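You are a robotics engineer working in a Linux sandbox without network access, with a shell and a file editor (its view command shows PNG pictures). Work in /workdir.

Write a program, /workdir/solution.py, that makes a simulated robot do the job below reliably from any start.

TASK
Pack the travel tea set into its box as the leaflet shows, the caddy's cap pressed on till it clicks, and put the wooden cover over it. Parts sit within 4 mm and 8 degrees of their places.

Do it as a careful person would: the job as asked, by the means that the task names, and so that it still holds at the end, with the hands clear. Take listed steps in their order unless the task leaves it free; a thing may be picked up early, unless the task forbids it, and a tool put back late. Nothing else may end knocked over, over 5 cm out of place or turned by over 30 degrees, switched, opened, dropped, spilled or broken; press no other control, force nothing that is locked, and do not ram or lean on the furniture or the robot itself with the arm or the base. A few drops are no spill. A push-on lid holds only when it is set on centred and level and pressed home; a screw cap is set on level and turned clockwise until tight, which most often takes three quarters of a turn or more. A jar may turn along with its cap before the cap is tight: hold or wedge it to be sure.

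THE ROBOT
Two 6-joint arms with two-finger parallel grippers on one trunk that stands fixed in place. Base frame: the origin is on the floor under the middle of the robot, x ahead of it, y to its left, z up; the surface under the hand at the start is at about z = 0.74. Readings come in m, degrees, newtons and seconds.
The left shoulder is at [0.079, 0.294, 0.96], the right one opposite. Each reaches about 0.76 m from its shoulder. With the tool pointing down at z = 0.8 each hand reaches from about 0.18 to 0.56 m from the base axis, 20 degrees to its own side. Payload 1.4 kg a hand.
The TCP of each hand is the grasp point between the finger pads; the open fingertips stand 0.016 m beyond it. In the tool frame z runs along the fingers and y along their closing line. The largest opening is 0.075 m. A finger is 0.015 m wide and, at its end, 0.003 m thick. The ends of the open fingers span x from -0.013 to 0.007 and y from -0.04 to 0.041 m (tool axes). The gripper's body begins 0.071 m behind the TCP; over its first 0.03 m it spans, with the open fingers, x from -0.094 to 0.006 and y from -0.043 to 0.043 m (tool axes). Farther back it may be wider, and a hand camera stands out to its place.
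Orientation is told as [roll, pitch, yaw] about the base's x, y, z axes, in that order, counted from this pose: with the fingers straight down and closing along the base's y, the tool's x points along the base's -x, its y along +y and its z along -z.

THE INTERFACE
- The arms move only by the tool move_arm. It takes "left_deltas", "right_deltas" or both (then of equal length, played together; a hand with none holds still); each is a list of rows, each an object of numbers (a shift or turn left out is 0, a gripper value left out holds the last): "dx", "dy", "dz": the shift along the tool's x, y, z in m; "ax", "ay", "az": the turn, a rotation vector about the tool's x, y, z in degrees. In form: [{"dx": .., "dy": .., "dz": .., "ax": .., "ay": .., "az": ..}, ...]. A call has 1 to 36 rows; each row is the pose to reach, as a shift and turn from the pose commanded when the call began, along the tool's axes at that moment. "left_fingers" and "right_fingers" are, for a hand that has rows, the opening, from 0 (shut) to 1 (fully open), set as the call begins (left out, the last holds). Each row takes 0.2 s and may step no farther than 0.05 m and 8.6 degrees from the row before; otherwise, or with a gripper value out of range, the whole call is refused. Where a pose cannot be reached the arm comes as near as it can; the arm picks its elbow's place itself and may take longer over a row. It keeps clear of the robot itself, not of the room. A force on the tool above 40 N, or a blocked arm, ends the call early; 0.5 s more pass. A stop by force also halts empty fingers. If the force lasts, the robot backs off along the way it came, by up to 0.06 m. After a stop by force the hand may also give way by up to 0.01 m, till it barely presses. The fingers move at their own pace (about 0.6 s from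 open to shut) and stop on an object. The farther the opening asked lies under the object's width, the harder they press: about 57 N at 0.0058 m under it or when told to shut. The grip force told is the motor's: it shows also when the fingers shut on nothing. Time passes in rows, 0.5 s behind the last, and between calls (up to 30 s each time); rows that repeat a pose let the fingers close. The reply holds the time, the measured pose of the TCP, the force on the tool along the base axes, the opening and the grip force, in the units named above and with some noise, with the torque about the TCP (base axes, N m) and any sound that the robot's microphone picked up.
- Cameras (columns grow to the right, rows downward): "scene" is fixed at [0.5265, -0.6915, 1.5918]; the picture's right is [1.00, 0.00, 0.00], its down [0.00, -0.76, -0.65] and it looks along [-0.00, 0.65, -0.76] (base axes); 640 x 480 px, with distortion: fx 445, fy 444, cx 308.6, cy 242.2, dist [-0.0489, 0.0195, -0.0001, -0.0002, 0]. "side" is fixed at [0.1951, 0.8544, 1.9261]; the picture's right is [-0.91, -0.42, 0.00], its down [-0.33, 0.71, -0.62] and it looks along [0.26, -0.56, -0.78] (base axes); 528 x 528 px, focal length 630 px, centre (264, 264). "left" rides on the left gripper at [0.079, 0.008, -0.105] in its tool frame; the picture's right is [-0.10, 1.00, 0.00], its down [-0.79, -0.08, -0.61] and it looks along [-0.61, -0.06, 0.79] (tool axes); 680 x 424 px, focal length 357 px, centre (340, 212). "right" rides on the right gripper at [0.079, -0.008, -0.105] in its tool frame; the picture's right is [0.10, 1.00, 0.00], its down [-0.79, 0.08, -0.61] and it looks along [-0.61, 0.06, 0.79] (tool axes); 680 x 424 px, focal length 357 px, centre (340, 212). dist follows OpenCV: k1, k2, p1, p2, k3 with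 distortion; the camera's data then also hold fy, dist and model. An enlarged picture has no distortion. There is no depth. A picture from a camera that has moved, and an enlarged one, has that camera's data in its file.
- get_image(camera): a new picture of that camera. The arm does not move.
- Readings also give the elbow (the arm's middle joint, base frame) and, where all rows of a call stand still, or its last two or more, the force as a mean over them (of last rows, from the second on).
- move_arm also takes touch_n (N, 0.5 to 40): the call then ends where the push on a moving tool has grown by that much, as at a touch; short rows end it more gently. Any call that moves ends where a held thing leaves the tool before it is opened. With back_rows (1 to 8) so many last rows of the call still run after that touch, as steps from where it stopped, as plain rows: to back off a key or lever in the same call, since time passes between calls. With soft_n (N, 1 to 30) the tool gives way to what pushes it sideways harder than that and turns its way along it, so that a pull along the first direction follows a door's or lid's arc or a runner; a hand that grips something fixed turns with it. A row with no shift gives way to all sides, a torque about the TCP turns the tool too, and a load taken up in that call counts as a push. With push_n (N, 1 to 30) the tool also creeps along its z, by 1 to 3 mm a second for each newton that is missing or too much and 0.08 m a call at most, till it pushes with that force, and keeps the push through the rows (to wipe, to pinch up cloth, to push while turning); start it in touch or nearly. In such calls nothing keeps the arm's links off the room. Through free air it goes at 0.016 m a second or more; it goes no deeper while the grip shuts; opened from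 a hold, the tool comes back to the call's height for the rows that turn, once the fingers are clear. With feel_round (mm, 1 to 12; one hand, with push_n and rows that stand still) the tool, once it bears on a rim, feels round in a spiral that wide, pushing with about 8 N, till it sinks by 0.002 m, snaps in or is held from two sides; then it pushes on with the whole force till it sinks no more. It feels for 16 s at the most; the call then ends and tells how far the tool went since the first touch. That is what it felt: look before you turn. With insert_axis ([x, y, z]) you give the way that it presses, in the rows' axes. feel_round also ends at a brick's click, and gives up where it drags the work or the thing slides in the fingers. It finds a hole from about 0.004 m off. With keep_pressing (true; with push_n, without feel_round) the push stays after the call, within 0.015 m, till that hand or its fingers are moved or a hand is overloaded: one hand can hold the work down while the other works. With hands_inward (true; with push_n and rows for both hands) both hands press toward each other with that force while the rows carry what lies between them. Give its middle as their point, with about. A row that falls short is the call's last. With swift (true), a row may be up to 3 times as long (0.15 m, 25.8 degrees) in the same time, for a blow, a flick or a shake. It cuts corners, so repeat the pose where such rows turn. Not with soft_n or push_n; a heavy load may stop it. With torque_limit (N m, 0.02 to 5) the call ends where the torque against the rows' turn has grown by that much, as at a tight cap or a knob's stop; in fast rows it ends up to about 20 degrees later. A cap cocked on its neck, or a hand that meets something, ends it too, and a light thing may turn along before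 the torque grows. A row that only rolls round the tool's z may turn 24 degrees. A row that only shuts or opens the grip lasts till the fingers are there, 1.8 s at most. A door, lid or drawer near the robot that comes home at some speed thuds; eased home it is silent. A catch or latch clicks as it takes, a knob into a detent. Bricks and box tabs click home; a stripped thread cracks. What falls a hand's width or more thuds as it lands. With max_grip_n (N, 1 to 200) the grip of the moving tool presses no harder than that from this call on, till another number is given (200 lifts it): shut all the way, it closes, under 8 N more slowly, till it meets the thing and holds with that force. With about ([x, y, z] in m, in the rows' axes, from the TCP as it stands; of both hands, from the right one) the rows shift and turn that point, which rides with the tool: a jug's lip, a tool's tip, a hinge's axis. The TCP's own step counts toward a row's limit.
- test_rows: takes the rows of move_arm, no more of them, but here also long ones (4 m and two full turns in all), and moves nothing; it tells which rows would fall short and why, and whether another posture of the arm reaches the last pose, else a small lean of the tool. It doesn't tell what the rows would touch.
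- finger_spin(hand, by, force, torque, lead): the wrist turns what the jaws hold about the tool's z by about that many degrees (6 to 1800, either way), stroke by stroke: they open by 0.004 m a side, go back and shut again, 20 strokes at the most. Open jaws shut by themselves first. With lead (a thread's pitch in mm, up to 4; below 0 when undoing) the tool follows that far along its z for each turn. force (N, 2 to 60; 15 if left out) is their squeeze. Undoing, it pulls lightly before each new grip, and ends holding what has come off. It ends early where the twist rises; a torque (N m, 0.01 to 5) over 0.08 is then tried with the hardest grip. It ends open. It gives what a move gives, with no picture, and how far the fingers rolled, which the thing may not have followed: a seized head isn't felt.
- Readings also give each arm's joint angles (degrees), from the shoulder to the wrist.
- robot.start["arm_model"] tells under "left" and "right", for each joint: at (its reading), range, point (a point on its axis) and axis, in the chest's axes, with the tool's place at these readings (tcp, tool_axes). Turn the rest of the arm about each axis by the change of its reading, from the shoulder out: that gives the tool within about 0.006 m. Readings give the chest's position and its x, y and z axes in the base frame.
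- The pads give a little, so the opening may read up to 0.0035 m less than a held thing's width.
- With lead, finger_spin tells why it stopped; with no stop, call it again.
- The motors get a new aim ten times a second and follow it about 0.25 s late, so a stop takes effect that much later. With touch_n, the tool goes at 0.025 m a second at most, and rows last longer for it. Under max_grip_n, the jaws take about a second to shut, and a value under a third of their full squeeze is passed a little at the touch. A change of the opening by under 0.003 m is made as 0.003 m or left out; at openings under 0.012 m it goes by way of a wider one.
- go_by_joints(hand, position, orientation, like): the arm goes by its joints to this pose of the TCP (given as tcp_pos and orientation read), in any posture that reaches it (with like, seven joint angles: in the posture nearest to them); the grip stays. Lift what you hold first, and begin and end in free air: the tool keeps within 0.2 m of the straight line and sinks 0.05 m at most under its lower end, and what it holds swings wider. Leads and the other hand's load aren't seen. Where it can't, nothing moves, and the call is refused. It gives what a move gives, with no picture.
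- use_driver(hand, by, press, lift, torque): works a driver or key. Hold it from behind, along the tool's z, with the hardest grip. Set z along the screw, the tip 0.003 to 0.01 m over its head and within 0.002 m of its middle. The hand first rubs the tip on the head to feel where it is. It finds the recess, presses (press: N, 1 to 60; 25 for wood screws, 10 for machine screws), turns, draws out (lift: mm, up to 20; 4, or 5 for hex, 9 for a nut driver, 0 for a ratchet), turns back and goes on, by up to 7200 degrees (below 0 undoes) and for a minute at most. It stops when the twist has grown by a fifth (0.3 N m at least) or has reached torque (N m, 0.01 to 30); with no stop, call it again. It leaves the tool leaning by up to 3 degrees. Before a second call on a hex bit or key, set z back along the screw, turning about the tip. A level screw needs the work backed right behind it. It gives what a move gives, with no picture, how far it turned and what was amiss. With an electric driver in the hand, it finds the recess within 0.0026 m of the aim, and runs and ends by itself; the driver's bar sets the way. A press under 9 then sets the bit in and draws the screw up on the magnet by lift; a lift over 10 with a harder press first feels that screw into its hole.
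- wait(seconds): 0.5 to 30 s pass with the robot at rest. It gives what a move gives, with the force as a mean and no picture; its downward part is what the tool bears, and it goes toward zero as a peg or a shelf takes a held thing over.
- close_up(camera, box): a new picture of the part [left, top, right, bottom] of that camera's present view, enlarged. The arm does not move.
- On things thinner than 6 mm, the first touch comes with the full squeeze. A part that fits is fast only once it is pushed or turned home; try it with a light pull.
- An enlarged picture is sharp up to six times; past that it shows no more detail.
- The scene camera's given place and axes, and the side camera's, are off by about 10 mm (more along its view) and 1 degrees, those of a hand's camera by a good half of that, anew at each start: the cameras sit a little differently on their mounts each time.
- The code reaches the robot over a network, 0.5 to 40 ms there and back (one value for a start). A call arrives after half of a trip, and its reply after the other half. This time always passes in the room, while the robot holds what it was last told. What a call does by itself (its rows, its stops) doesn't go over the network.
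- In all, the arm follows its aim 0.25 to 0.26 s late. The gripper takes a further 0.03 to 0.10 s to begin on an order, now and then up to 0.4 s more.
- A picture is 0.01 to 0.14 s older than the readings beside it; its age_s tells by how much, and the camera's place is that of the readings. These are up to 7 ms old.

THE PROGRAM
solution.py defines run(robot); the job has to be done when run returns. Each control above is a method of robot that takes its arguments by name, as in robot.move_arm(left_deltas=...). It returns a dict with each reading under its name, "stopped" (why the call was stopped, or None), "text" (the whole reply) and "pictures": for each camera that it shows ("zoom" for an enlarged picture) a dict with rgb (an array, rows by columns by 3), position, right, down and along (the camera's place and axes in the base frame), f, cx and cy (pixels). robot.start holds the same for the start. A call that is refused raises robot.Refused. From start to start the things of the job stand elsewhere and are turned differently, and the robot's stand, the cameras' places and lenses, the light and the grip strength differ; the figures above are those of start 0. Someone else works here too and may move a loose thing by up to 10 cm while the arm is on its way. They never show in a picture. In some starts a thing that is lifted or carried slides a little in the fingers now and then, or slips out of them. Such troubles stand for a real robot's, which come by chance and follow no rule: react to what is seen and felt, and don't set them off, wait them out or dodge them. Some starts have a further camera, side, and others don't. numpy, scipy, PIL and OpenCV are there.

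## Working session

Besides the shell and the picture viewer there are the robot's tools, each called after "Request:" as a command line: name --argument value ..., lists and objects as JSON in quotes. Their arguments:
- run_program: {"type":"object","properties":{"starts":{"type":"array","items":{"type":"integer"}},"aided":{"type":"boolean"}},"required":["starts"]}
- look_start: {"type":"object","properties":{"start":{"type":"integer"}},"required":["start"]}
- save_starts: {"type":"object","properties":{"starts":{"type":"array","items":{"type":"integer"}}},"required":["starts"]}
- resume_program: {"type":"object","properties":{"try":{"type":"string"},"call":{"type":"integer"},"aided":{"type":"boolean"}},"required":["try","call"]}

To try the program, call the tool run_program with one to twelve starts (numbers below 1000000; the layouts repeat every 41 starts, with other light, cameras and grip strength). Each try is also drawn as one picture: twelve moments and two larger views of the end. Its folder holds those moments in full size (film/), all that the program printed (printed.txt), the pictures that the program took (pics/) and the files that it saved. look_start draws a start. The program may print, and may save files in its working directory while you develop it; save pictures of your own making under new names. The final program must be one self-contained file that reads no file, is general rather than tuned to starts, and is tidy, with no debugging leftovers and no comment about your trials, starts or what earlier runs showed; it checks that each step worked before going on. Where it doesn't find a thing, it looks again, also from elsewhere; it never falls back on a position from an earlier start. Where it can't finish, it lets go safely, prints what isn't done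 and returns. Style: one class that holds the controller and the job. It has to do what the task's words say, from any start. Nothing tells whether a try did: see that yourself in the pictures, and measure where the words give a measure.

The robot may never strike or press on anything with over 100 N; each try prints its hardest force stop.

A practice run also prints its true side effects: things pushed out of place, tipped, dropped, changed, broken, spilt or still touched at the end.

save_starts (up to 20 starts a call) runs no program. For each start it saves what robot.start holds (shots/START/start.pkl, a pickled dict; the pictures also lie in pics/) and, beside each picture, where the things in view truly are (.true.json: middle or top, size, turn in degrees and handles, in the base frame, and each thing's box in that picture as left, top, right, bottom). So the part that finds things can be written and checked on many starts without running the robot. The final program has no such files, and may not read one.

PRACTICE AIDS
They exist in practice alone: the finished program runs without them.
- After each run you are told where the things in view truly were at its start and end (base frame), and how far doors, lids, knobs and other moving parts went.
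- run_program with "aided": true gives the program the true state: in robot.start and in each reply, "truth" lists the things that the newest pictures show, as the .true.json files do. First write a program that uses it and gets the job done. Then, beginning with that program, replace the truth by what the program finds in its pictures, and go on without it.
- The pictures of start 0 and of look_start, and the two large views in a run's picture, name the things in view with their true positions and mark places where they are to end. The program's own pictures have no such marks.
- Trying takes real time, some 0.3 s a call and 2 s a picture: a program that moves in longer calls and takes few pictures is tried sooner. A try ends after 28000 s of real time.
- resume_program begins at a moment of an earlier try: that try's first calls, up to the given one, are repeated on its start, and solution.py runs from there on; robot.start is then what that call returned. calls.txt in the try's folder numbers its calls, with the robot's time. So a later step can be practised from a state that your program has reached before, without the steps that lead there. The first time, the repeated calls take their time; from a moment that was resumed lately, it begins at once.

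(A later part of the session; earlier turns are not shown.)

```bash
cd /workdir; sed -n 1,480p src/f_job.py
```

```text
# --------------------------------------------------------------------- job

TABLE, TRAY, ABOVE_PARTS = 0.74, 0.744, 0.822
SIGHT = unit(np.array([-0.45, 0, 0.89]))

# For each joint: its stiffness in N m, the weight of the arm that it bears as if at the hand in N,
# how far it trails its command without load, the smallest step worth asking of it, and its play.
STIFFNESS = np.array([80, 80, 80, 10, 10, 10])
OWN_WEIGHT = np.array([0, 16, 15, 1.75, 1.75, 0])
FRICTION = np.array([0.18, 0.18, 0.05, 0.3, 0.27, 0.24]) * DEG
LEAST_STEP = np.array([0.04, 0.08, 0.08, 0.08, 0.2, 0.2]) * DEG
BACKLASH = np.array([0.13, 0, 0, 0, 0.04, 0.12]) * DEG

# How each thing is held, in mm: height and width where the pads meet it, how far
# that spot lies behind the fingertips, and the opening before.
GRASPS = {kind: Record(height=height * MM, width=width * MM, bite=bite * MM, opening=opening * MM)
          for kind, (height, width, bite, opening) in dict(
              bowl=(49, 64, 17, 75), lid=(25, 18, 9, 40), jug=(61, 56, 18, 75), cup=(31, 50, 12, 68),
              caddy=(39, 46, 13, 64), cap=(11, 46, 6, 62), tongs=(15, 16, 11, 36),
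              cover=(BAR_HEIGHT, 12, 16, 29)).items()}

# Where each thing sits on its base, the height at which it enters and the play there, in mm.
SEATS = {pair: Record(frame=pose(np.r_[spot, height] * MM), depth=(entry - height) * MM, play=play * MM)
         for pair, (spot, height, entry, play) in {
             ("bowl", "box"): (HOLES["bowl"][0], SLAB_TOP, FOAM_TOP, 2.5),
             ("lid", "bowl"): ((0, 0), 44, 50, 2),
             ("jug", "box"): (HOLES["jug"][0], SLAB_TOP, FOAM_TOP, 2.5),
             ("cup", "box"): (HOLES["cup"][0], SLAB_TOP, FOAM_TOP, 2.5),
             ("cup", "cup"): ((0, 0), 10, 32, 2.5),
             ("caddy", "box"): (HOLES["caddy"][0], SLAB_TOP, FOAM_TOP, 1.4),
             ("cap", "caddy"): ((0, 0), 49.4, 59.5, 1.4),
             ("tongs", "box"): (CRADLE, FOAM_TOP, CRADLE_TOP, 2.4),
             ("cover", "box"): ((0, 0), SLAB_TOP, FOAM_TOP, 2)}.items()}

LEAFLET = [("bowl", "box"), ("lid", "bowl"), ("jug", "box"), ("cup", "box"), *[("cup", "cup")] * 3,
           ("caddy", "box"), ("cap", "caddy"), ("tongs", "box"), ("cover", "box")]
RELEASE, COVER_WEIGHT = 12 * MM, 3.6
KEYED = ("jug", "tongs", "cover")
TURNS = np.arange(-42, 43, 6) * DEG
GOOD_FIT = dict(box=0.7, cover=0.6, bowl=0.5, lid=0.55, jug=0.5, cup=0.45, caddy=0.55, cap=0.55, tongs=0.6)


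def droop(chain, angles):
    """How far each joint gives way for each newton that hangs from the hand."""
    return forward(chain, angles)[1][:, 2] / STIFFNESS


def pad_spot(grasp):
    """The point between the pads, in the tool frame, that is to meet the thing."""
    return np.array([0.35 * MM, 0, 14.4 * MM]) - grasp.bite * np.array([0.36, 0, 0.93])


class Trouble(Exception):
    """A step didn't work out."""


class BoxMoved(Trouble):
    """The box isn't where it was last seen."""


class Thing:
    """What is known of one object; home is where it was found, base what it is packed on."""

    def __init__(self, kind, frame):
        self.kind, self.shape, self.frame, self.home, self.base = kind, SHAPES[kind], frame, frame, None
        self.turn_sigma = 3 if kind in ("tongs", "cover") else 0.01
        self.checked = False


class Packer:
    """Drives the two arms and packs the box."""

    def __init__(self, robot):
        self.robot = robot
        self.arms = [self.make_arm("left", 1), self.make_arm("right", -1)]
        self.box = Thing("box", upright((0.49, -0.05, TABLE)))
        self.things = []
        self.sightings = []
        self.spots = []
        self.watching = None
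        self.clicked = False
        self.reply = robot.start
        self.note()

    # ---- the arms

    def make_arm(self, hand, side):
        chain = read_arm(self.robot.start, hand)
        mount = inverse(chain.tool) @ camera_of(self.robot.start["pictures"][hand])
        return Record(hand=hand, side=side, chain=chain, told_mount=mount, mount=mount, errors=np.zeros(18),
                      angles=chain.zero, command=chain.zero, slack=np.zeros(6), sag=np.zeros(6),
                      load=None, grip=None, origin=None, weight=0.0, adrift=False)

    def note(self):
        for arm in self.arms:
            angles, position, orientation, arm.width = (
                self.reply[f"{arm.hand}_{name}"] for name in ("joint angles", "tcp_pos", "orientation", "width"))
            told = pose(position, Rotation.from_euler("xyz", orientation, degrees=True).as_matrix() * [-1, 1, -1])
            self.track(arm, np.array(angles)[JOINTS] * DEG, 0.03 * DEG, told, 0.04 * DEG)

    def track(self, arm, angles, angle_noise, told, turn_noise):
        """Blends joint readings and a told pose, and works out where the tool really is."""
        frames, effects = forward(arm.chain, angles)
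        weights = 1 / np.repeat([0.12 * MM, turn_noise], 3)
        slopes, misses = effects[0] * weights[:, None], pose_errors(told[None], frames)[0] * weights
        angles = angles + np.linalg.solve(slopes.T @ slopes + np.eye(6) / angle_noise ** 2, slopes.T @ misses)
        arm.slack = np.clip(arm.slack + angles - arm.angles, -BACKLASH, BACKLASH)
        arm.angles = angles
        arm.tool = true_tools(arm.chain, angles - arm.slack, arm.errors)[0]
        if arm.load:
            arm.load.frame = arm.tool @ arm.grip

    def solve(self, arm, tools, margin=1.5 * DEG):
        """Joint angles that really bring the tool to these poses, and the distance left to each."""
        offsets, (shoulder, flange) = arm.errors[:6], mountings(arm.chain, arm.errors)
        limits = arm.chain.limits + [margin, -margin] + offsets[:, None]
        goals = inverse(shoulder) @ np.array(tools) @ inverse(flange)
        angles, left = backward(arm.chain, goals, limits, arm.angles + offsets)
        return angles - offsets, left

    def send(self, arm, commands, opening=None, **options):
        """Commands rows of joint angles."""
        rows = [arm.command]
        for command in np.clip(commands, *(arm.chain.limits + np.array([0.3, -0.3]) * DEG).T):
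            step = difference(*forward(arm.chain, [rows[-1], command])[0])
            pieces = 1 + int(max(np.linalg.norm(step[:3]) / 0.04, np.linalg.norm(step[3:]) / (7 * DEG)))
            rows += list(np.linspace(rows[-1], command, pieces + 1)[1:])
        if opening is not None:
            options[f"{arm.hand}_fingers"] = float(np.clip(opening / OPENING, 0, 1))
        for first in range(0, len(rows) - 1, 36):
            start, *aims = forward(arm.chain, rows[first:first + 37])[0]
            steps = [difference(start, aim) / np.repeat([1, DEG], 3) for aim in aims]
            deltas = [dict(zip(("dx", "dy", "dz", "ax", "ay", "az"), map(float, step))) for step in steps]
            self.reply = self.robot.move_arm(**{f"{arm.hand}_deltas": deltas}, **options)
            self.note()
            self.clicked |= any(sound in self.reply.get("heard", "") for sound in ("snap", "click"))
            arm.command = rows[first + len(aims)]
            arm.adrift |= "out of reach" in self.reply["text"]
            if self.reply["stopped"]:
                arm.command, arm.adrift = arm.angles, False
                # An arm that merely sags under its load can be reported as blocked.
                if arm.weight and "blocked" in self.reply["stopped"] and np.abs(rows[-1] - arm.angles).max() < 10 * DEG:
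                    return
                raise Trouble(f"the {arm.hand} arm stopped: {self.reply['stopped']}")

    def rest(self, arm):
        """Commands the arm to be where it is, whatever it was told before."""
        arm.command = arm.angles + arm.weight * droop(arm.chain, arm.angles)[0]
        arm.sag, arm.adrift = np.zeros(6), False
        told = forward(arm.chain, arm.command)[0][0]
        orientation = Rotation.from_matrix(told[:3, :3] * [-1, 1, -1]).as_euler("xyz", degrees=True)
        with suppress(self.robot.Refused):
            self.reply = self.robot.go_by_joints(hand=arm.hand, position=told[:3, 3].tolist(),
                                                 orientation=orientation.tolist(),
                                                 like=np.insert(arm.command / DEG, 2, 0).tolist())
            self.note()

    def drive(self, arm, path, opening=None, touching=False):
        """Takes the joints along a path, leading each by its load, friction and backlash."""
        give = droop(arm.chain, [arm.angles, *path])
        frictions = FRICTION + 0.11 * np.abs(give) * (OWN_WEIGHT + arm.weight)
        last, slack, most = arm.angles - arm.slack, arm.slack, frictions[0] + 0.1 * DEG
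        trailing = np.clip(arm.command - arm.angles - arm.sag - arm.weight * give[0], -most, most)
        heading, commands = np.zeros(6), []
        for angles, friction, yielding in zip(path, frictions[1:], give[1:]):
            way = np.sign(angles - last) * (np.abs(angles - last) > np.where(heading, 0.02 * DEG, LEAST_STEP))
            last, heading = np.where(way, angles, last), np.where(way, way, heading)
            lead = heading * np.maximum(friction, heading * trailing * (len(path) < 9)) + arm.weight * yielding
            slack = np.where(way, way * BACKLASH, slack)
            commands.append(last + slack + arm.sag + lead)
        self.send(arm, commands + commands[-1:], opening)
        surprise = arm.command - arm.angles - arm.sag - lead
        if touching or self.reply["stopped"]:
            return
        if arm.adrift or np.abs(surprise).max() > 3.5 * DEG:
            self.rest(arm)
            if np.linalg.norm(true_tools(arm.chain, path[-1], arm.errors)[0, :3, 3] - arm.tool[:3, 3]) > 0.015:
                raise Trouble(f"the {arm.hand} arm fell short")
            return
        usual = np.clip(surprise, -0.4 * DEG, 0.4 * DEG)
        arm.sag = arm.sag + surprise - usual + 0.3 * usual * (heading != 0)

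    def bear(self, arm, weight):
        """Takes up a weight, or hands it over to what the load stands on, without moving."""
        change, arm.weight = (weight - arm.weight) * droop(arm.chain, arm.angles)[0], weight
        if change.any():
            self.send(arm, np.linspace(arm.command, arm.command + change, 7)[1:])

    def move(self, arm, *goals, pace=0.012, touching=False):
        """Moves the tool along straight lines through the goals."""
        path, left = self.solve(arm, glide(arm.tool, goals, pace))
        if left[-1] > 3 * MM or left.max() > 15 * MM:
            raise Trouble(f"the {arm.hand} arm can't reach there")
        self.drive(arm, path, touching=touching)

    def lower(self, arm, depth, touching=False):
        self.move(arm, shifted(arm.tool, -depth * UP), pace=0.005, touching=touching)

    def lift(self, arm, height):
        self.move(arm, shifted(arm.tool, height * UP))

    def set_fingers(self, arm, opening):
        self.send(arm, [arm.command], opening)

    def clearance(self, arm, tools, width, skip=(), load=None):
        """How far hand and load keep from the table and the things, at each of the tool poses."""
        fingers = finger_points(width)
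        if load:
            fingers = np.vstack([fingers, carry(arm.grip, load.shape.edges[::3, :3])])
        tools = np.array(tools)
        points = np.vstack([fingers, BULK]) @ tools[:, :3, :3].transpose(0, 2, 1) + tools[:, None, :3, 3]
        gaps = points[..., 2] - np.r_[np.full(len(fingers), TRAY - 15 * MM), np.full(len(BULK), TRAY + 12 * MM)]
        for shape, frame in self.bodies(arm.load, *skip):
            gaps = np.minimum(gaps, shape.body(carry(inverse(frame), points)))
        return gaps.min(1)

    def bodies(self, *skip):
        return [(thing.shape, thing.frame) for thing in self.things if thing not in skip]

    def travel(self, arm, goal, opening=None):
        self.take_turn(arm)
        self.drive(arm, self.route(arm, goal, max(arm.width, opening or 0)), opening)

    def route(self, arm, goal, width):
        """A path that goes up, across and down, no higher than is needed to clear everything."""
        if self.solve(arm, [goal])[1][0] > 3 * MM:
            raise Trouble(f"the {arm.hand} arm can't reach there")
        ends = [arm.tool, goal]
        margin = 0.035 if arm.weight else 0.018
        for level in min(end[2, 3] for end in ends) + np.arange(0, 0.25, 0.012):
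            corners = [shifted(end, max(0, level - end[2, 3]) * UP) for end in ends]
            across = true_tools(arm.chain, self.solve(arm, glide(corners[0], corners[1:], 0.015))[0], arm.errors)
            if self.clearance(arm, across, width, load=arm.load).min() > (margin if level < 1.0 else margin / 2):
                way = [corner for corner, end in zip(corners, ends) if corner[2, 3] > end[2, 3] + MM]
                return self.solve(arm, glide(arm.tool, [*way, goal], 0.028))[0]
        raise Trouble(f"the {arm.hand} arm finds no free way")

    def park(self, arm):
        aside = tool_pose((0.29, arm.side * 0.45, 0.96), 10 * DEG, arm.side * 25 * DEG)
        self.drive(arm, self.route(arm, aside, arm.width))

    def take_turn(self, arm):
        """Gets the other arm out of this one's way."""
        other = self.other(arm)
        if other is not self.watching and (other.tool[0, 3] > 0.33 or other.side * other.tool[1, 3] < 0.4):
            self.park(other)

    def other(self, arm):
        return self.arms[arm is self.arms[0]]

    def nearer(self, point):
        return self.arms[int(point[1] < 0)]

    def bearing(self, arm, point):
        x, y, _ = point - arm.chain.points[0]
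        return np.arctan2(y, x)

    # ---- looking

    def look(self, arm, zoom=None, times=3):
        """A view from the hand's camera; zoom is a point to enlarge so many times."""
        if arm is self.watching:
            zoom, times = self.box.frame[:3, 3] + 0.04 * UP, 1.6
        if zoom is None:
            picture = self.robot.get_image(camera=arm.hand)["pictures"][arm.hand]
        else:
            whole = make_view(self.robot.start["pictures"][arm.hand], arm.tool @ arm.mount)
            half = whole.centre / times
            middle = np.clip(project(whole, zoom), half, 2 * whole.centre - half)
            window = [float(value) for value in (*(middle - half), *(middle + half))]
            picture = self.robot.close_up(camera=arm.hand, box=window)["pictures"]["zoom"]
        self.track(arm, arm.angles, 0.3 * DEG, camera_of(picture) @ inverse(arm.told_mount), 0.02 * DEG)
        view = make_view(picture, arm.tool @ arm.mount)
        hide_hand(view, arm.tool, arm.width)
        if arm is self.watching and self.other(arm).load:
            hide(view, carry(self.other(arm).tool, np.vstack([BULK, finger_points(0.012)])))
        return view

    def viewpoint(self, arm, point, distance, tilt, swing, roll):
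        """A tool pose that looks at a point from as steeply above as the arm can; angles in degrees."""
        heading = self.bearing(arm, point) + swing * DEG
        tools = [tool_pose((0, 0, 0), angle * DEG, heading, roll * DEG) for angle in range(tilt, 56, 4)]
        tools = [shifted(tool, point - carry(tool, arm.told_mount[:3, 3] + distance * SIGHT)) for tool in tools]
        tools = [shifted(tool, max(0, ABOVE_PARTS + 0.03 - tool[2, 3]) * UP) for tool in tools]
        usable = (self.solve(arm, tools, 17 * DEG)[1] < MM) & (self.clearance(arm, tools, OPENING) > 0.02)
        if not usable.any():
            raise Trouble(f"the {arm.hand} hand finds no place to look from")
        return tools[usable.argmax()]

    def look_at(self, arm, point, distance, tilt=0, swing=0, roll=0):
        self.travel(arm, self.viewpoint(arm, point, distance, tilt, swing, roll), 0.0)
        return self.look(arm)

    def measure(self, view, thing, sigma, *guesses, reaches=(14, 9, 6, 4, 3, 2.5)):
        """The thing's pose in the view, if it is near where it is expected or near a guess."""
        return settle(view, thing.shape, guesses or [thing.frame], sigma, self.bodies(thing), reaches)

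    # ---- calibration

    def calibrate(self):
        for arm in self.arms:
            arm.mount, quality = fit_mount(self.robot.start["pictures"][arm.hand], arm.told_mount, arm.width)
            self.park(arm)
            if quality < 0.7:
                picture = self.robot.get_image(camera=arm.hand)["pictures"][arm.hand]
                arm.mount, quality = fit_mount(picture, arm.told_mount, arm.width)
            if quality < 0.6:
                raise Trouble(f"the {arm.hand} camera doesn't make out its fingers")
        self.persist(self.calibrate_arms, 3)
        self.box.home = self.box.frame
        self.things.append(self.box)

    def calibrate_arms(self):
        self.sightings = []
        for arm in self.arms:
            self.add_sighting(arm, self.seek_box(arm))
            for distance, tilt, swing, roll in ((0.32, 20, -40, 0), (0.3, 34, -15, 0), (0.3, 34, 20, 0),
                                                (0.33, 0, 40, 0), (0.31, 20, 0, -40), (0.31, 20, 0, 40)):
                match = None
                with suppress(Trouble):
                    view = self.look_at(arm, self.box.frame[:3, 3], distance, tilt, swing, roll)
                    match = self.spot_box(view, self.box.frame, 0.05)
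                if match:
                    self.add_sighting(arm, match)
            if sum(sighting.arm is arm for sighting in self.sightings) < 5:
                raise Trouble(f"the {arm.hand} camera got too few views of the box")

    def seek_box(self, arm):
        for shift in ((0, 0, 0), (0, 0.1, 0), (0, -0.1, 0), (-0.08, 0, 0)):
            guess = shifted(self.box.frame, shift)
            match = self.spot_box(self.look_at(arm, guess[:3, 3], 0.38, 12), guess, 0.16)
            if match:
                return match
        raise Trouble("the box is nowhere to be seen")

    def spot_box(self, view, guess, span):
        """Finds the box, with what is packed in it, within span of the guess."""
        def around(frame):
            change = frame @ inverse(self.box.frame)
            return [(thing.shape, change @ thing.frame if thing.base else thing.frame)
                    for thing in self.things if thing is not self.box]

        def best(frames, reaches=(14, 9, 6, 4, 3, 2.5)):
            return max((fit([view], self.box.shape, frame, spread(30, 30, 5, 8), around(frame), reaches)
                        for frame in frames), key=support)
        match = best([guess])
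        if match.quality < 0.9:
            places = search(view, self.box.shape, guess, span, np.arange(-18, 19, 6) * DEG, 4.0, count=4)
            rough = best([guess, *places], (24, 18, 14, 10, 7, 5, 4, 3, 2.5)).frame
            match = best([nudged(rough, np.array([0, 0, 0, x, y, 0]) * DEG) for x in (-3, 0, 3) for y in (-3, 0, 3)])
        packed = any(thing.base for thing in self.things)
        return match if match.quality > (0.75 if packed else 0.82) and match.seen > 0.4 else None

    def add_sighting(self, arm, match):
        """Finds the errors of both arms, and the place of the box, that explain all sightings."""
        self.sightings.append(Record(arm=arm, angles=arm.angles - arm.slack, tool=inverse(match.frame) @ arm.tool))
        prior = np.r_[np.full(6, 2.5 * DEG), spread(3, 3, 1.5, 1.5), spread(8, 6, 1.5, 1.5)]
        noise = spread(0.7, 0.7, 0.15, 0.2)

        def box_at(values):
            return upright((*values[36:38], TABLE), values[38])

        def misses(values):
            rows = [values[:36] / np.tile(prior, 2)]
            for each, errors in zip(self.arms, values[:36].reshape(2, 18)):
                own = [sighting for sighting in self.sightings if sighting.arm is each]
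                if own:
                    seen = box_at(values) @ np.array([sighting.tool for sighting in own])
                    rows.append(pose_errors(seen, true_tools(each.chain, [s.angles for s in own], errors)) / noise)
            return np.concatenate([row.ravel() for row in rows])
        values = np.r_[self.arms[0].errors, self.arms[1].errors, self.box.frame[:2, 3], yaw_of(self.box.frame)]
        result = least_squares(misses, values, x_scale=0.01)
        if np.abs(result.fun).max() > 5:
            self.box.frame = levelled(match.frame, TABLE)
            raise Trouble("the views of the box don't agree")
        self.box.frame = box_at(result.x)
        for each, errors in zip(self.arms, result.x[:36].reshape(2, 18)):
            each.errors = errors
            each.tool = true_tools(each.chain, each.angles - each.slack, errors)[0]

    # ---- finding the parts

    def loose(self, *kinds):
        return [thing for thing in self.things if thing.kind in kinds and not thing.base]

    def missing(self):
        """The kinds of parts of which fewer are known than the leaflet shows."""
        kinds = [kind for kind, _ in LEAFLET[:-1]]
        return [kind for kind in dict.fromkeys(kinds)
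                if sum(thing.kind == kind for thing in self.things) < kinds.count(kind)]

    def survey(self, spots):
        """Looks round each spot in turn, and then from other sides, until all parts are known."""
        for shift, distance, swing in ((0.015, 0.36, 0), (-0.05, 0.33, 15), (0.03, 0.33, -25), (0, 0.4, 35)):
            for spot in spots:
                if self.missing():
                    arm = self.nearer(spot - self.box.frame[:3, 3])
                    view = self.look_at(arm, spot + (shift, 0, 0.02), distance, swing=swing * arm.side)
                    self.find_parts(arm, view, spot)

    def find_parts(self, arm, view, spot):
        finds = []
        for kind in self.missing():
            yaws, count = TURNS if kind == "tongs" else (0,), 8 if kind == "cup" else 3
            for place in search(view, SHAPES[kind], upright(spot), 0.16, yaws, 2.5, self.bodies(), count):
                match = fit([view], SHAPES[kind], place, spread(8, 2, 0.5, 8), self.bodies())
                if match.quality > 0.6 * GOOD_FIT[kind] and match.seen > 0.4:
                    finds.append((support(match), Thing(kind, levelled(match.frame, spot[2]))))
        for _, thing in sorted(finds, key=lambda find: -find[0]):
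            if thing.kind in self.missing() and not any(overlap(thing, other) for other in self.things):
                close = self.look(arm, zoom=carry(thing.frame, thing.shape.height / 2 * UP))
                match = self.measure(close, thing, spread(4, 2, 0.5, 4))
                if match.quality > GOOD_FIT[thing.kind] and match.count > 40:
                    thing.frame = thing.home = levelled(match.frame, spot[2])
                    self.things.append(thing)

    def find_cover(self):
        arm = self.nearer(self.box.frame[:3, 3])
        for x, y, swing in ((0.22, 0, 0), (0.22, 0, -25 * arm.side), (0.25, 0.1, 0), (0.25, -0.1, 0)):
            guess = shifted(self.box.frame, (x, y, 0))
            view = self.look_at(arm, guess[:3, 3] + 0.06 * UP, 0.42, 12, swing)
            places = search(view, SHAPES["cover"], guess, 0.12, TURNS, 3.0, self.bodies(), 5)
            match = best_fit([view], SHAPES["cover"], places, spread(15, 3, 0.6, 8), self.bodies())
            if match.quality > GOOD_FIT["cover"] and match.seen > 0.5:
                self.things.append(Thing("cover", levelled(match.frame, TABLE)))
                return
        raise Trouble("the cover is nowhere to be seen")

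    def refresh(self, view):
        """Forgets a loose thing near the camera that has gone from its place."""
        for thing in self.loose(*GRASPS):
            if np.linalg.norm(thing.frame[:3, 3] - view.camera[:3, 3]) < 0.33:
                match = self.measure(view, thing, spread(4, 2, 1, 4))
                if match.seen > 0.7 and match.quality < 0.45 * GOOD_FIT[thing.kind]:
                    self.lose(thing)

    def forget(self, thing):
        self.things.remove(thing)
        self.spots.insert(0, np.r_[thing.frame[:2, 3], TRAY])

    def lose(self, thing):
        self.forget(thing)
        raise Trouble(f"the {thing.kind} isn't where it was")

    def read_spout(self, arm, jug):
        """Turns the jug's frame to where its spout points."""
        middle, seen = carry(jug.frame, 0.05 * UP), False
        for swing in (0, 30, -30):
            self.look_at(arm, middle, 0.26, 0, swing)
            view = self.look(arm, zoom=middle)
            match = self.measure(view, jug, spread(4, 2, 1, 0.01), reaches=(30, 20, 14, 9, 6, 4, 3, 2.5))
            if match.quality > GOOD_FIT["jug"]:
                seen, (yaw, score) = True, spout_yaw(view, match.frame, self.bodies(jug))
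                if score > 7:
                    jug.frame = jug.frame @ upright((0, 0, 0), yaw)
                    return
        if not seen and not jug.base:
            self.lose(jug)
        raise Trouble("the jug's spout can't be made out")

    # ---- planning

    def merits(self, arm, tools, width, skip):
        """Rates tool poses by room, reach and comfort; those below zero won't do."""
        tools = np.array(tools)
        outward = unit((tools[:, :3, 3] - arm.chain.points[0]) * [1, 1, 0])
        angles, left = self.solve(arm, tools, 5 * DEG)
        stretch = self.solve(arm, shifted(tools, 0.07 * UP + 0.015 * outward), 5 * DEG)[1]
        room = np.minimum(*(self.clearance(arm, shifted(tools, height * UP), width, skip) for height in (0, 0.02)))
        merit = 50 + np.minimum(room, 0.014) / MM - stretch / MM - 0.03 * np.abs(angles[:, 5]) / DEG
        return np.where((left < MM) & (room > 2 * MM), merit, -100)

    def plan(self, thing, start, end, base=None):
        """The arm, and the tool's pose in the thing's frame, that best suit both ends of a move."""
        grasp = GRASPS[thing.kind]
        headings = dict(jug=[*range(-135, -40, 10), *range(45, 140, 10)], tongs=[-90, 90])
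        tilts = np.arange(14, 63, 4)[:, None]
        # The tongs are taken a little off their middle, so that the camera sees both their ends.
```

```bash
cd /workdir; sed -n 481,980p src/f_job.py
```

```text
        spot = (-0.01 * (thing.kind == "tongs"), 0, grasp.height)
        holds = [upright((0, 0, 0), heading * DEG) @ tool_pose(spot, tilt * DEG, 0) @ pose(-pad_spot(grasp))
                 for tilt in tilts.ravel() for heading in headings.get(thing.kind, range(-180, 180, 12))]
        best = Record(merit=0)
        for arm in self.arms:
            if max(np.linalg.norm(frame[:2, 3] - arm.chain.points[0, :2]) for frame in (start, end)) < 0.72:
                taking = self.merits(arm, start @ holds, grasp.opening, [thing]).reshape(len(tilts), -1)
                setting = self.merits(arm, end @ holds, grasp.width + RELEASE, [thing, base]).reshape(len(tilts), -1)
                if thing.kind not in KEYED:
                    setting = setting.max(1, keepdims=True)
                merit = taking + setting - 0.15 * tilts - 4 * np.maximum(tilts - 44, 0)
                merit = np.where(np.minimum(taking, setting) > 0, np.maximum(merit, 1), 0)
                if merit.max() > best.merit:
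                    best = Record(merit=merit.max(), arm=arm, hold=holds[merit.argmax()])
        return best

    def plan_askew(self, tongs, seat):
        """The best move of the tongs, which may be taken a little askew, as the shutting fingers line them up."""
        best = Record(merit=0)
        for skew in range(-28, 29, 7):
            twist = upright((0, 0, 0), skew * DEG)
            plan = self.plan(tongs, tongs.frame @ twist, seat, self.box)
            if plan.merit * (1 - abs(skew) / 200) > best.merit:
                best = Record(merit=plan.merit * (1 - abs(skew) / 200), arm=plan.arm, hold=twist @ plan.hold)
        return best

    def plan_relay(self, thing, seat, base):
        """The best move to a spot in front of the box, judged also by the move from there to the seat."""
        best = Record(merit=0)
        for y in (-0.07, 0, 0.07):
            spot = upright(np.maximum(carry(self.box.frame, (-0.165, y, 0)), (0.29, -1, 0)), yaw_of(seat))
            outline = carry(spot, thing.shape.edges[:, :3])
            if min(shape.body(carry(inverse(frame), outline)).min() for shape, frame in self.bodies(thing)) > 0.02:
                first = self.plan(thing, thing.frame, spot)
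                first.merit, first.spot = min(first.merit, self.plan(thing, spot, seat, base).merit), spot
                best = max(best, first, key=lambda option: option.merit)
        return best

    def strain(self, arm, tools):
        """How far the tool would hang from its command with the cover, as a share of what the robot allows."""
        angles = self.solve(arm, tools)[0]
        lags = pose_errors(forward(arm.chain, angles + COVER_WEIGHT * droop(arm.chain, angles))[0], tools)
        return np.maximum(np.linalg.norm(lags[:, :3], axis=1) / 0.085, np.linalg.norm(lags[:, 3:], axis=1) / (13 * DEG))

    def plan_cover(self, cover):
        """The arm, and the hold on the bar from the side, that suit both ends of the move."""
        grasp, seat = GRASPS["cover"], self.box.frame @ SEATS["cover", "box"].frame
        choices = [(tilt, skew, roll) for tilt in range(32, 75, 3) for skew in range(-32, 33, 8) for roll in (-90, 90)]
        holds = [tool_pose(grasp.height * UP, tilt * DEG, 0, roll * DEG) @ pose(rotation=turn([0, skew * DEG, 0]))
                 @ pose(-pad_spot(grasp)) for tilt, skew, roll in choices]
        options = []
        for arm in self.arms:
            taking, setting = cover.frame @ holds, seat @ holds
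            outward = unit((cover.frame[:3, 3] - arm.chain.points[0]) * [1, 1, 0])
            needed = [shifted(taking, 0.004 * outward), shifted(taking, 0.04 * UP), setting, shifted(setting, 0.1 * UP)]
            reach = np.max([self.solve(arm, tools, 5 * DEG)[1] for tools in needed], 0)
            stretch = self.solve(arm, shifted(taking, 0.1 * UP + 0.02 * outward), 10 * DEG)[1]
            room = self.clearance(arm, taking, grasp.opening)
            merit = 50 + np.minimum(room, 0.007) / MM * 3 - stretch / MM - np.abs(choices) @ [0.15, 0.1, 0]
            merit -= 100 * np.maximum(np.maximum(self.strain(arm, taking), self.strain(arm, setting)) - 0.88, 0)
            # At the box the wrist is to keep to its own side, away from the hand that watches.
            merit -= 60 * np.maximum(arm.side * setting[:, 1, 2] + 0.05, 0)
            merit = np.where((reach < MM) & (room > 2 * MM), np.maximum(merit, 1), 0)
            options.append((merit.max(), arm, holds[merit.argmax()]))
        merit, arm, hold = max(options, key=lambda option: option[0])
        if merit <= 0:
            raise Trouble("no hand can take the cover to its place")
        return arm, hold

    def seat_yaw(self, arm, base):
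        """How the load is to be turned on its base: as the leaflet shows, or as suits the arm."""
        thing = arm.load
        if thing.kind in KEYED:
            return 0
        seat = base.frame @ SEATS[thing.kind, base.kind].frame
        yaws = np.arange(-180, 180, 6) * DEG
        tools = [seat @ upright((0, 0, 0), yaw) @ inverse(arm.grip) for yaw in yaws]
        merits = self.merits(arm, tools, arm.width + RELEASE, [base])
        if merits.max() < 0:
            raise Trouble(f"the {thing.kind} can't be set down as it is held")
        return yaws[merits.argmax()]

    # ---- picking and placing

    def pick(self, arm, thing, hold):
        grasp = GRASPS[thing.kind]
        if thing.kind == "cover":
            way, clear, high = -(thing.frame @ hold)[:3, 2], grasp.bite + 0.018, grasp.bite + 0.045
        else:
            way, clear = UP, thing.shape.height - grasp.height + grasp.bite + 0.01
            high = max(clear + 0.015, ABOVE_PARTS + grasp.bite - thing.frame[2, 3] - grasp.height)
        self.travel(arm, shifted(thing.frame @ hold, high * way + 0.005 * UP), grasp.opening)
        view = self.look(arm)
        self.refresh(view)
        self.follow(view, thing)
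        self.move(arm, shifted(thing.frame @ hold, clear * way))
        lead = np.zeros(3)
        for attempt in range(4):
            self.follow(self.look(arm), thing)
            goal = thing.frame @ hold
            self.move(arm, shifted(goal, lead + clear * way), shifted(goal, lead), pace=0.007)
            miss = arm.tool[:3, 3] - goal[:3, 3]
            if np.linalg.norm(miss) < ((5 if thing.kind == "cover" else 3) + 0.4 * attempt) * MM:
                break
            lead = np.clip(lead - 0.4 * miss, -3 * MM, 3 * MM)
            self.move(arm, shifted(arm.tool, clear * way))
        else:
            raise Trouble(f"the fingers don't get round the {thing.kind}")
        self.set_fingers(arm, 0)
        if not -7 * MM < arm.width - grasp.width < 4 * MM:
            self.let_go(arm, thing)
            raise Trouble(f"the {thing.kind} isn't gripped")
        if thing.kind == "tongs":
            closing = arm.tool[:3, 1] @ thing.frame[:3, :3]
            thing.frame = thing.frame @ upright((0, 0, 0), np.arctan(closing[1] / closing[0]))
        arm.load, arm.origin, arm.grip = thing, arm.tool, inverse(arm.tool) @ thing.frame
        arm.grip = shifted(arm.grip, [0, -carry(arm.grip, grasp.height * UP)[1], 0])
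        self.bear(arm, COVER_WEIGHT * (thing.kind == "cover"))
        self.lift(arm, 0.02)
        self.see_load(arm, self.look(arm))

    def follow(self, view, thing):
        match = self.measure(view, thing, spread(4, 2.5, 1.5, thing.turn_sigma))
        if match.quality < GOOD_FIT[thing.kind]:
            self.lose(thing)
        thing.frame = match.frame if lean_of(match.frame) > 4 * DEG else levelled(match.frame, match.frame[2, 3])

    def see_load(self, arm, view, *guesses, trust=0.0):
        """Measures how the load sits in the fingers, where it may have slid; trust favours the grip known so far."""
        thing = arm.load
        if arm.width < GRASPS[thing.kind].width - 9 * MM:
            raise Trouble(f"the {thing.kind} has left the fingers")
        sigma = spread(3, 3, 3, thing.turn_sigma) * ([0.2, 0.7, 0.7, 1, 0.25, 0.25] if thing.kind == "tongs" else 1)
        match = self.measure(view, thing, sigma, thing.frame, *guesses)
        if match.quality < 0.85:
            slid = slides(view, thing.shape, arm.tool, arm.grip, self.bodies(thing))
            other = best_fit([view], thing.shape, slid, sigma, self.bodies(thing), (4, 3, 2.5, 2.5))
            if thing.kind == "cover":
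                bar = BAR_HEIGHT * MM * UP
                rolled = [thing.frame @ pose(bar, turn([0, angle * DEG, 0])) @ pose(-bar)
                          for angle in (-15, -10, -5, 5, 10, 15)]
                other = max(other, self.measure(view, thing, sigma, *rolled), key=support)
            if other.quality > match.quality + 0.05 and other.count > 0.9 * match.count:
                match = other
        if trust:
            kept = fit([view], thing.shape, thing.frame, sigma / 3, self.bodies(thing), (3, 2.5))
            match = kept if (1 + trust) * support(kept) > support(match) else match
        if match.quality < GOOD_FIT[thing.kind] * (0.8 if thing.kind == "tongs" else 1):
            raise Trouble(f"the {thing.kind} can't be made out in the fingers")
        thing.frame, arm.grip = match.frame, inverse(arm.tool) @ match.frame

    def see_base(self, view, base):
        """Where the base is in this view, and the correction that the box shows for the view."""
        match = self.measure(view, self.box, spread(3, 0.2, 0.1, 1) if self.watching else spread(3, 2, 0.5, 0.7))
        if match.quality < GOOD_FIT["box"]:
            raise BoxMoved("the box isn't where it was")
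        correction = match.frame @ inverse(self.box.frame)
        if base is self.box:
            return match.frame, correction
        seat = match.frame @ SEATS[base.kind, "box"].frame
        match = self.measure(view, base, spread(1, 0.7, 0.7, 0.01), correction @ base.frame, reaches=(6, 4, 3, 2.5))
        frame = match.frame if match.quality > GOOD_FIT[base.kind] else correction @ base.frame
        # The play that a thing has on its base is used to keep it over the hole in the foam.
        share = dict(cup=0.7, bowl=0.4).get(base.kind, 0)
        return shifted(frame, share * (seat - frame)[:3, 3] * [1, 1, 0]), correction

    def follow_box(self, match):
        """Takes the box, and all that is packed in it, to be where it has now been seen."""
        if not match:
            raise Trouble("the box is out of sight")
        change = levelled(match.frame, TABLE) @ inverse(self.box.frame)
        for thing in self.things:
            if thing.base or thing is self.box:
                thing.frame = change @ thing.frame

    def deliver(self, arm, base, eye):
        """Places the load, watched by the camera of the arm eye; goes after the box if that is moved."""
        place = self.place_cover if arm.load.kind == "cover" else self.place
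        try:
            place(arm, base, eye)
        except BoxMoved:
            self.lift(arm, 0.06 if eye is arm else max(0.0, ABOVE_PARTS + 0.03 - arm.load.frame[2, 3]))
            self.follow_box(self.spot_box(self.look(eye), self.box.frame, 0.12))
            place(arm, base, eye)

    def sight(self, arm, base, eye, spot):
        """Looks where the load's seat is, and how far the load is from it."""
        view = self.look(eye)
        self.see_load(arm, view, *[base.frame @ spot] * (eye is not arm), trust=0.3 * (arm.load.kind == "tongs"))
        target = self.see_base(view, base)[0] @ spot
        return target, difference(target, arm.load.frame)

    def place(self, arm, base, eye):
        """Brings the load over its seat, lines it up and lowers it."""
        thing = arm.load
        seat = SEATS[thing.kind, base.kind]
        spot = seat.frame @ upright((0, 0, 0), self.seat_yaw(arm, base))
        self.travel(arm, shifted(base.frame @ spot, (seat.depth + 0.022) * UP) @ inverse(arm.grip))
        for attempt in range(16):
            if thing.kind == "cap" and self.clicked:
                return
            target, miss = self.sight(arm, base, eye, spot)
            gap, lean = miss[2] - seat.depth, np.linalg.norm(miss[3:5])
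            twist = abs(miss[5]) * thing.shape.radius * (thing.kind in KEYED)
            # A nested cup is let go before the fingertips meet the rim below it.
            tips = carry(inverse(arm.grip), finger_points(arm.width))[:, 2].min()
            rest = seat.depth + MM - tips if base.kind == "cup" else -MM
            if miss[2] < max(rest, 0) + 2 * MM and lean * thing.shape.radius < 2.5 * MM:
                return
            if thing.kind == "cap" and gap < -2 * MM:
                return
            allowed = seat.play * (0.55 + 0.04 * attempt)
            straight = lean < 2 * DEG and lean * thing.shape.radius < 2 * MM and twist < 0.7 * allowed
            if straight and np.hypot(np.linalg.norm(miss[:2]), twist) < allowed and -MM < gap < 5 * MM:
                self.insert(arm, gap, seat.depth - rest)
                continue
            hover = shifted(target, (seat.depth + 2.5 * MM) * UP)
            goal = shifted(arm.tool, hover[:3, 3] - thing.frame[:3, 3]) if straight else hover @ inverse(arm.grip)
            raised = [shifted(arm.tool, (0.012 - gap) * UP)] * bool(gap < 0.008)
            self.move(arm, *raised, shifted(goal, 0.012 * UP), goal, pace=0.006)
        raise Trouble(f"the {thing.kind} doesn't go into its place")

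    def place_cover(self, arm, box, eye):
        """Hooks one corner of the cover over the foam, draws it up to the foam and lets the rest down."""
        cover, seat = arm.load, SEATS["cover", "box"]
        outward = np.array([-1, eye.side, 0])
        corner, tipping = outward * [0.085, 0.124, 0], np.array([-eye.side * 3, -4, 0]) * DEG

        def holding(target, offset, height, tipped):
            low = pose(corner + offset * MM * outward + height * MM * UP, turn(tipped * tipping))
            return target @ low @ pose(-corner) @ inverse(arm.grip)
        self.travel(arm, holding(box.frame @ seat.frame, 0, 95, 0))
        for attempt in range(14):
            target, miss = self.sight(arm, box, eye, seat.frame)
            if miss[2] + np.abs(miss[3:5]) @ [0.124, 0.085] < seat.depth - 4 * MM:
                return
            if attempt % 2:
                way = ((3.5, 13, 1), (3.5, 5, 1), (-2.5, 5, 1), (-2.5, 2, 0.5), (-1.5, 0, 0), (0, -5, 0))
                self.move(arm, *(holding(target, *stage) for stage in way), pace=0.004, touching=True)
            else:
                raised = [shifted(arm.tool, 0.02 * UP)] * bool(attempt)
                self.move(arm, *raised, holding(target, 0, 35, 0), holding(target, 3.5, 19, 1), pace=0.008)
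        raise Trouble("the cover doesn't go into its place")

    def insert(self, arm, gap, depth):
        """Lowers the load by the gap and then so deep into its seat, unless it lands on the edge."""
        entry = arm.tool[2, 3] - gap
        self.lower(arm, gap + min(6 * MM, depth), touching=True)
        reached = entry - arm.tool[2, 3]
        if 2.5 * MM < reached < depth - 1.5 * MM:
            self.lower(arm, depth - reached, touching=True)

    def let_go(self, arm, thing):
        self.bear(arm, 0)
        arm.load = None
        self.set_fingers(arm, GRASPS[thing.kind].width + RELEASE)
        self.withdraw(arm)

    def withdraw(self, arm):
        """Draws the fingers off a thing: upward, or backward where they lie one over the other."""
        self.move(arm, shifted(arm.tool, 0.035 * (-arm.tool[:3, 2] if abs(arm.tool[2, 1]) > 0.45 else UP)))

    def put_back(self, arm):
        """Sets the load down at its home, or else as and where it was taken."""
        thing = arm.load
        goal = thing.home @ inverse(arm.grip)
        if self.solve(arm, [goal, shifted(goal, 0.03 * UP)])[1].max() > MM:
            goal = arm.origin
        if np.linalg.norm(goal[:2, 3] - arm.tool[:2, 3]) > 0.02:
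            with suppress(Trouble):
                self.lift(arm, 0.03)
            self.travel(arm, shifted(goal, 0.012 * UP))
        self.move(arm, shifted(goal, -MM * UP), pace=0.005, touching=True)
        thing.frame = levelled(thing.frame, thing.home[2, 3])
        self.let_go(arm, thing)

    def seated(self, view, thing):
        """Whether a thing sits in its place on its base; None if it isn't made out."""
        try:
            frame, correction = self.see_base(view, thing.base)
        except BoxMoved:
            if self.measure(view, self.box, spread(3, 2, 0.5, 0.7)).seen < 0.25:
                return None
            raise
        seat = frame @ SEATS[thing.kind, thing.base.kind].frame
        proper = seat @ upright((0, 0, 0), yaw_of(thing.frame) - yaw_of(seat))
        verdict = None
        for sigma, guesses in ((spread(2, 0.4, 1, thing.turn_sigma), [proper]),
                               (spread(3, 3, 3, thing.turn_sigma), [proper, thing.frame])):
            match = self.measure(view, thing, sigma, *guesses)
            if not verdict and match.quality > GOOD_FIT[thing.kind] and match.seen > 0.3:
                thing.frame, miss = inverse(correction) @ match.frame, difference(seat, match.frame)
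                askew = np.linalg.norm(miss[3:5]) > 5 * DEG or (thing.kind in KEYED and abs(miss[5]) > 6 * DEG)
                verdict = not askew and np.linalg.norm(miss[:2]) < 3.5 * MM and abs(miss[2]) < 2.5 * MM
        return verdict

    def inspect(self, arm, *things):
        """Checks that things sit in their places, and looks from elsewhere at any that don't seem to."""
        view = self.look(arm)
        for thing in things:
            verdicts = [self.seated(view, thing)]
            for swing in (0, 30, -30):
                if not verdicts[-1]:
                    middle = carry(thing.frame, thing.shape.height / 2 * UP)
                    view = self.look_at(arm, middle, 0.25 + thing.shape.radius, 10, swing)
                    verdicts.append(self.seated(view, thing))
            if not verdicts[-1]:
                thing.base = None
                if all(verdict is None for verdict in verdicts):
                    self.lose(thing)
                raise Trouble(f"the {thing.kind} doesn't sit in its place")
            thing.checked = True

    # ---- the job

    def next_step(self):
        """The kind of thing that the leaflet packs next and what it goes on, or None."""
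        top = dict(box=self.box)
        for kind, base in LEAFLET:
            packed = [thing for thing in self.things if thing.kind == kind and thing.base is top[base]]
            if not packed:
                return kind, top[base]
            top[kind] = packed[0]
        return None

    def take_stock(self):
        if not self.loose("cover"):
            self.find_cover()
        beside = np.r_[self.box.home[:2, 3], TRAY]
        self.survey(self.spots + [beside + shift for shift in ((0, -0.3, 0), (0, 0.3, 0))])
        self.spots = []
        if self.next_step()[0] in self.missing():
            self.find_in_seat(*self.next_step())
        if self.missing():
            raise Trouble(f"no {self.missing()[0]} is to be seen")

    def find_in_seat(self, kind, base):
        """Looks whether a thing that has been lost is already in its place."""
        thing = Thing(kind, base.frame @ SEATS[kind, base.kind].frame)
        thing.base = base
        view = self.look_at(self.closest_to_box(), thing.frame[:3, 3], 0.28, 10)
        if self.seated(view, thing):
            self.things.append(thing)

    def pack(self, kind, base):
        thing = min(self.loose(kind), key=lambda thing: np.linalg.norm(thing.frame[:2, 3] - base.frame[:2, 3]))
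        if kind == "jug":
            self.read_spout(self.nearer(thing.frame[:3, 3] - self.box.frame[:3, 3]), thing)
        seat = base.frame @ SEATS[kind, base.kind].frame
        plan = self.plan_askew(thing, seat) if kind == "tongs" else self.plan(thing, thing.frame, seat, base)
        if plan.merit < 110 and kind != "tongs":
            relay = self.plan_relay(thing, seat, base)
            if relay.merit > plan.merit + 5:
                self.pick(relay.arm, thing, relay.hold)
                thing.home = relay.spot
                self.put_back(relay.arm)
                plan = self.plan(thing, thing.frame, seat, base)
        if not plan.merit:
            raise Trouble(f"no hand can take the {kind} to its place")
        arm = plan.arm
        self.pick(arm, thing, plan.hold)
        self.clicked = False
        self.deliver(arm, base, arm)
        if kind == "cap":
            self.press_cap(arm)
        thing.base, thing.checked = base, False
        self.let_go(arm, thing)
        self.check(arm, thing)

    def check(self, arm, thing):
        if thing.kind == "jug":
            self.read_spout(arm, thing)
        self.inspect(arm, thing)

    def press_cap(self, arm):
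        """Presses harder and harder till the cap clicks, then eases off."""
        start = arm.tool
        for depth in np.arange(18, 75, 8) * MM:
            if not self.clicked and not self.reply["stopped"]:
                with suppress(Trouble):
                    self.drive(arm, self.solve(arm, [shifted(start, -depth * UP)] * 2)[0], touching=True)
        self.send(arm, [arm.angles + arm.sag] * 2)
        if not self.clicked:
            raise Trouble("the cap doesn't click")

    def watch(self, eye, busy):
        """Sets a camera beside the box, clear of the other hand's poses, and corrects its pose by the box."""
        hand = np.vstack([BULK, finger_points(0)])
        taken = np.vstack([carry(tool, hand) for tool in busy])
        for swing in (12, 20, 28, 36):
            tool = self.viewpoint(eye, self.box.frame[:3, 3] - 0.01 * UP, 0.48, 24, -eye.side * swing, 0)
            if cdist(carry(tool, hand), taken).min() > 0.07:
                break
        self.travel(eye, tool, 0.0)
        self.watching = eye
        match = self.spot_box(self.look(eye), self.box.frame, 0.05)
        if not match or np.linalg.norm(match.frame[:3, 3] - self.box.frame[:3, 3]) > 6 * MM:
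            raise BoxMoved("the box isn't where it was")
        error = inverse(eye.tool) @ self.box.frame @ inverse(match.frame) @ eye.tool
        eye.errors[6:12] = difference(np.eye(4), mountings(eye.chain, eye.errors)[1] @ error)

    def put_on_cover(self):
        cover = self.loose("cover")[0]
        arm, hold = self.plan_cover(cover)
        eye = self.other(arm)
        self.look_at(eye, self.box.frame[:3, 3], 0.33, 10)
        bases = [thing.base for thing in self.things]
        self.inspect(eye, *[thing for thing in self.things if thing.base and thing not in bases])
        setting = self.box.frame @ SEATS["cover", "box"].frame @ hold
        self.watch(eye, [shifted(setting, height * UP) for height in (0, 0.05, 0.1)])
        self.pick(arm, cover, hold)
        self.deliver(arm, self.box, eye)
        cover.base, cover.checked = self.box, False
        self.let_go(arm, cover)
        self.inspect(eye, cover)
        self.watching = None

    def unchecked(self):
        return [thing for thing in self.things if thing.base and not thing.checked]

    def advance(self):
        if not self.unchecked():
            self.take_stock()
        if self.unchecked():
            return self.check(self.closest_to_box(), self.unchecked()[0])
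        kind, base = self.next_step()
        return self.put_on_cover() if kind == "cover" else self.pack(kind, base)

    def closest_to_box(self):
        return min(self.arms, key=lambda arm: np.linalg.norm(arm.tool[:3, 3] - self.box.frame[:3, 3]))

    def free_hands(self):
        self.watching = None
        for arm in self.arms:
            if arm.load and arm.width > GRASPS[arm.load.kind].width - 9 * MM:
                self.put_back(arm)
            elif arm.load:
                self.forget(arm.load)
                arm.load, arm.weight = None, 0.0
                self.rest(arm)
                self.withdraw(arm)
            elif self.clearance(arm, [arm.tool], 0)[0] < 5 * MM:
                self.withdraw(arm)

    def recover(self):
        self.free_hands()
        self.follow_box(self.seek_box(self.closest_to_box()))

    def persist(self, step, tries, remedy=None):
        for attempt in range(tries):
            try:
                if attempt and remedy:
                    remedy()
                return step()
            except Trouble as trouble:
                if attempt == tries - 1:
                    raise
                print(f"Trying again, as {trouble}.")

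    def undone(self):
        """The parts that aren't yet known to sit in their places."""
        kinds = [kind for kind, _ in LEAFLET]
        for thing in self.things:
            if thing.base and thing.checked:
                kinds.remove(thing.kind)
        return kinds

    def work(self):
        for _ in range(2 * len(LEAFLET)):
            if self.undone():
                self.persist(self.advance, 5, self.recover)
        if self.undone():
            raise Trouble("parts don't stay in their places")
        for arm in self.arms:
            self.park(arm)

    def run(self):
        try:
            self.calibrate()
            self.work()
        except (Trouble, self.robot.Refused) as trouble:
            self.give_up(trouble)

    def give_up(self, trouble):
        """Lets go safely and tells what isn't done."""
        print(f"Stopped, as {trouble}. Not packed: {', '.join(self.undone()) or 'nothing'}.")
        with suppress(Trouble, self.robot.Refused):
            self.persist(self.free_hands, 3)
        for arm in self.arms:
            if not arm.load:
                with suppress(Trouble, self.robot.Refused):
                    self.park(arm)


def run(robot):
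    Packer(robot).run()
```

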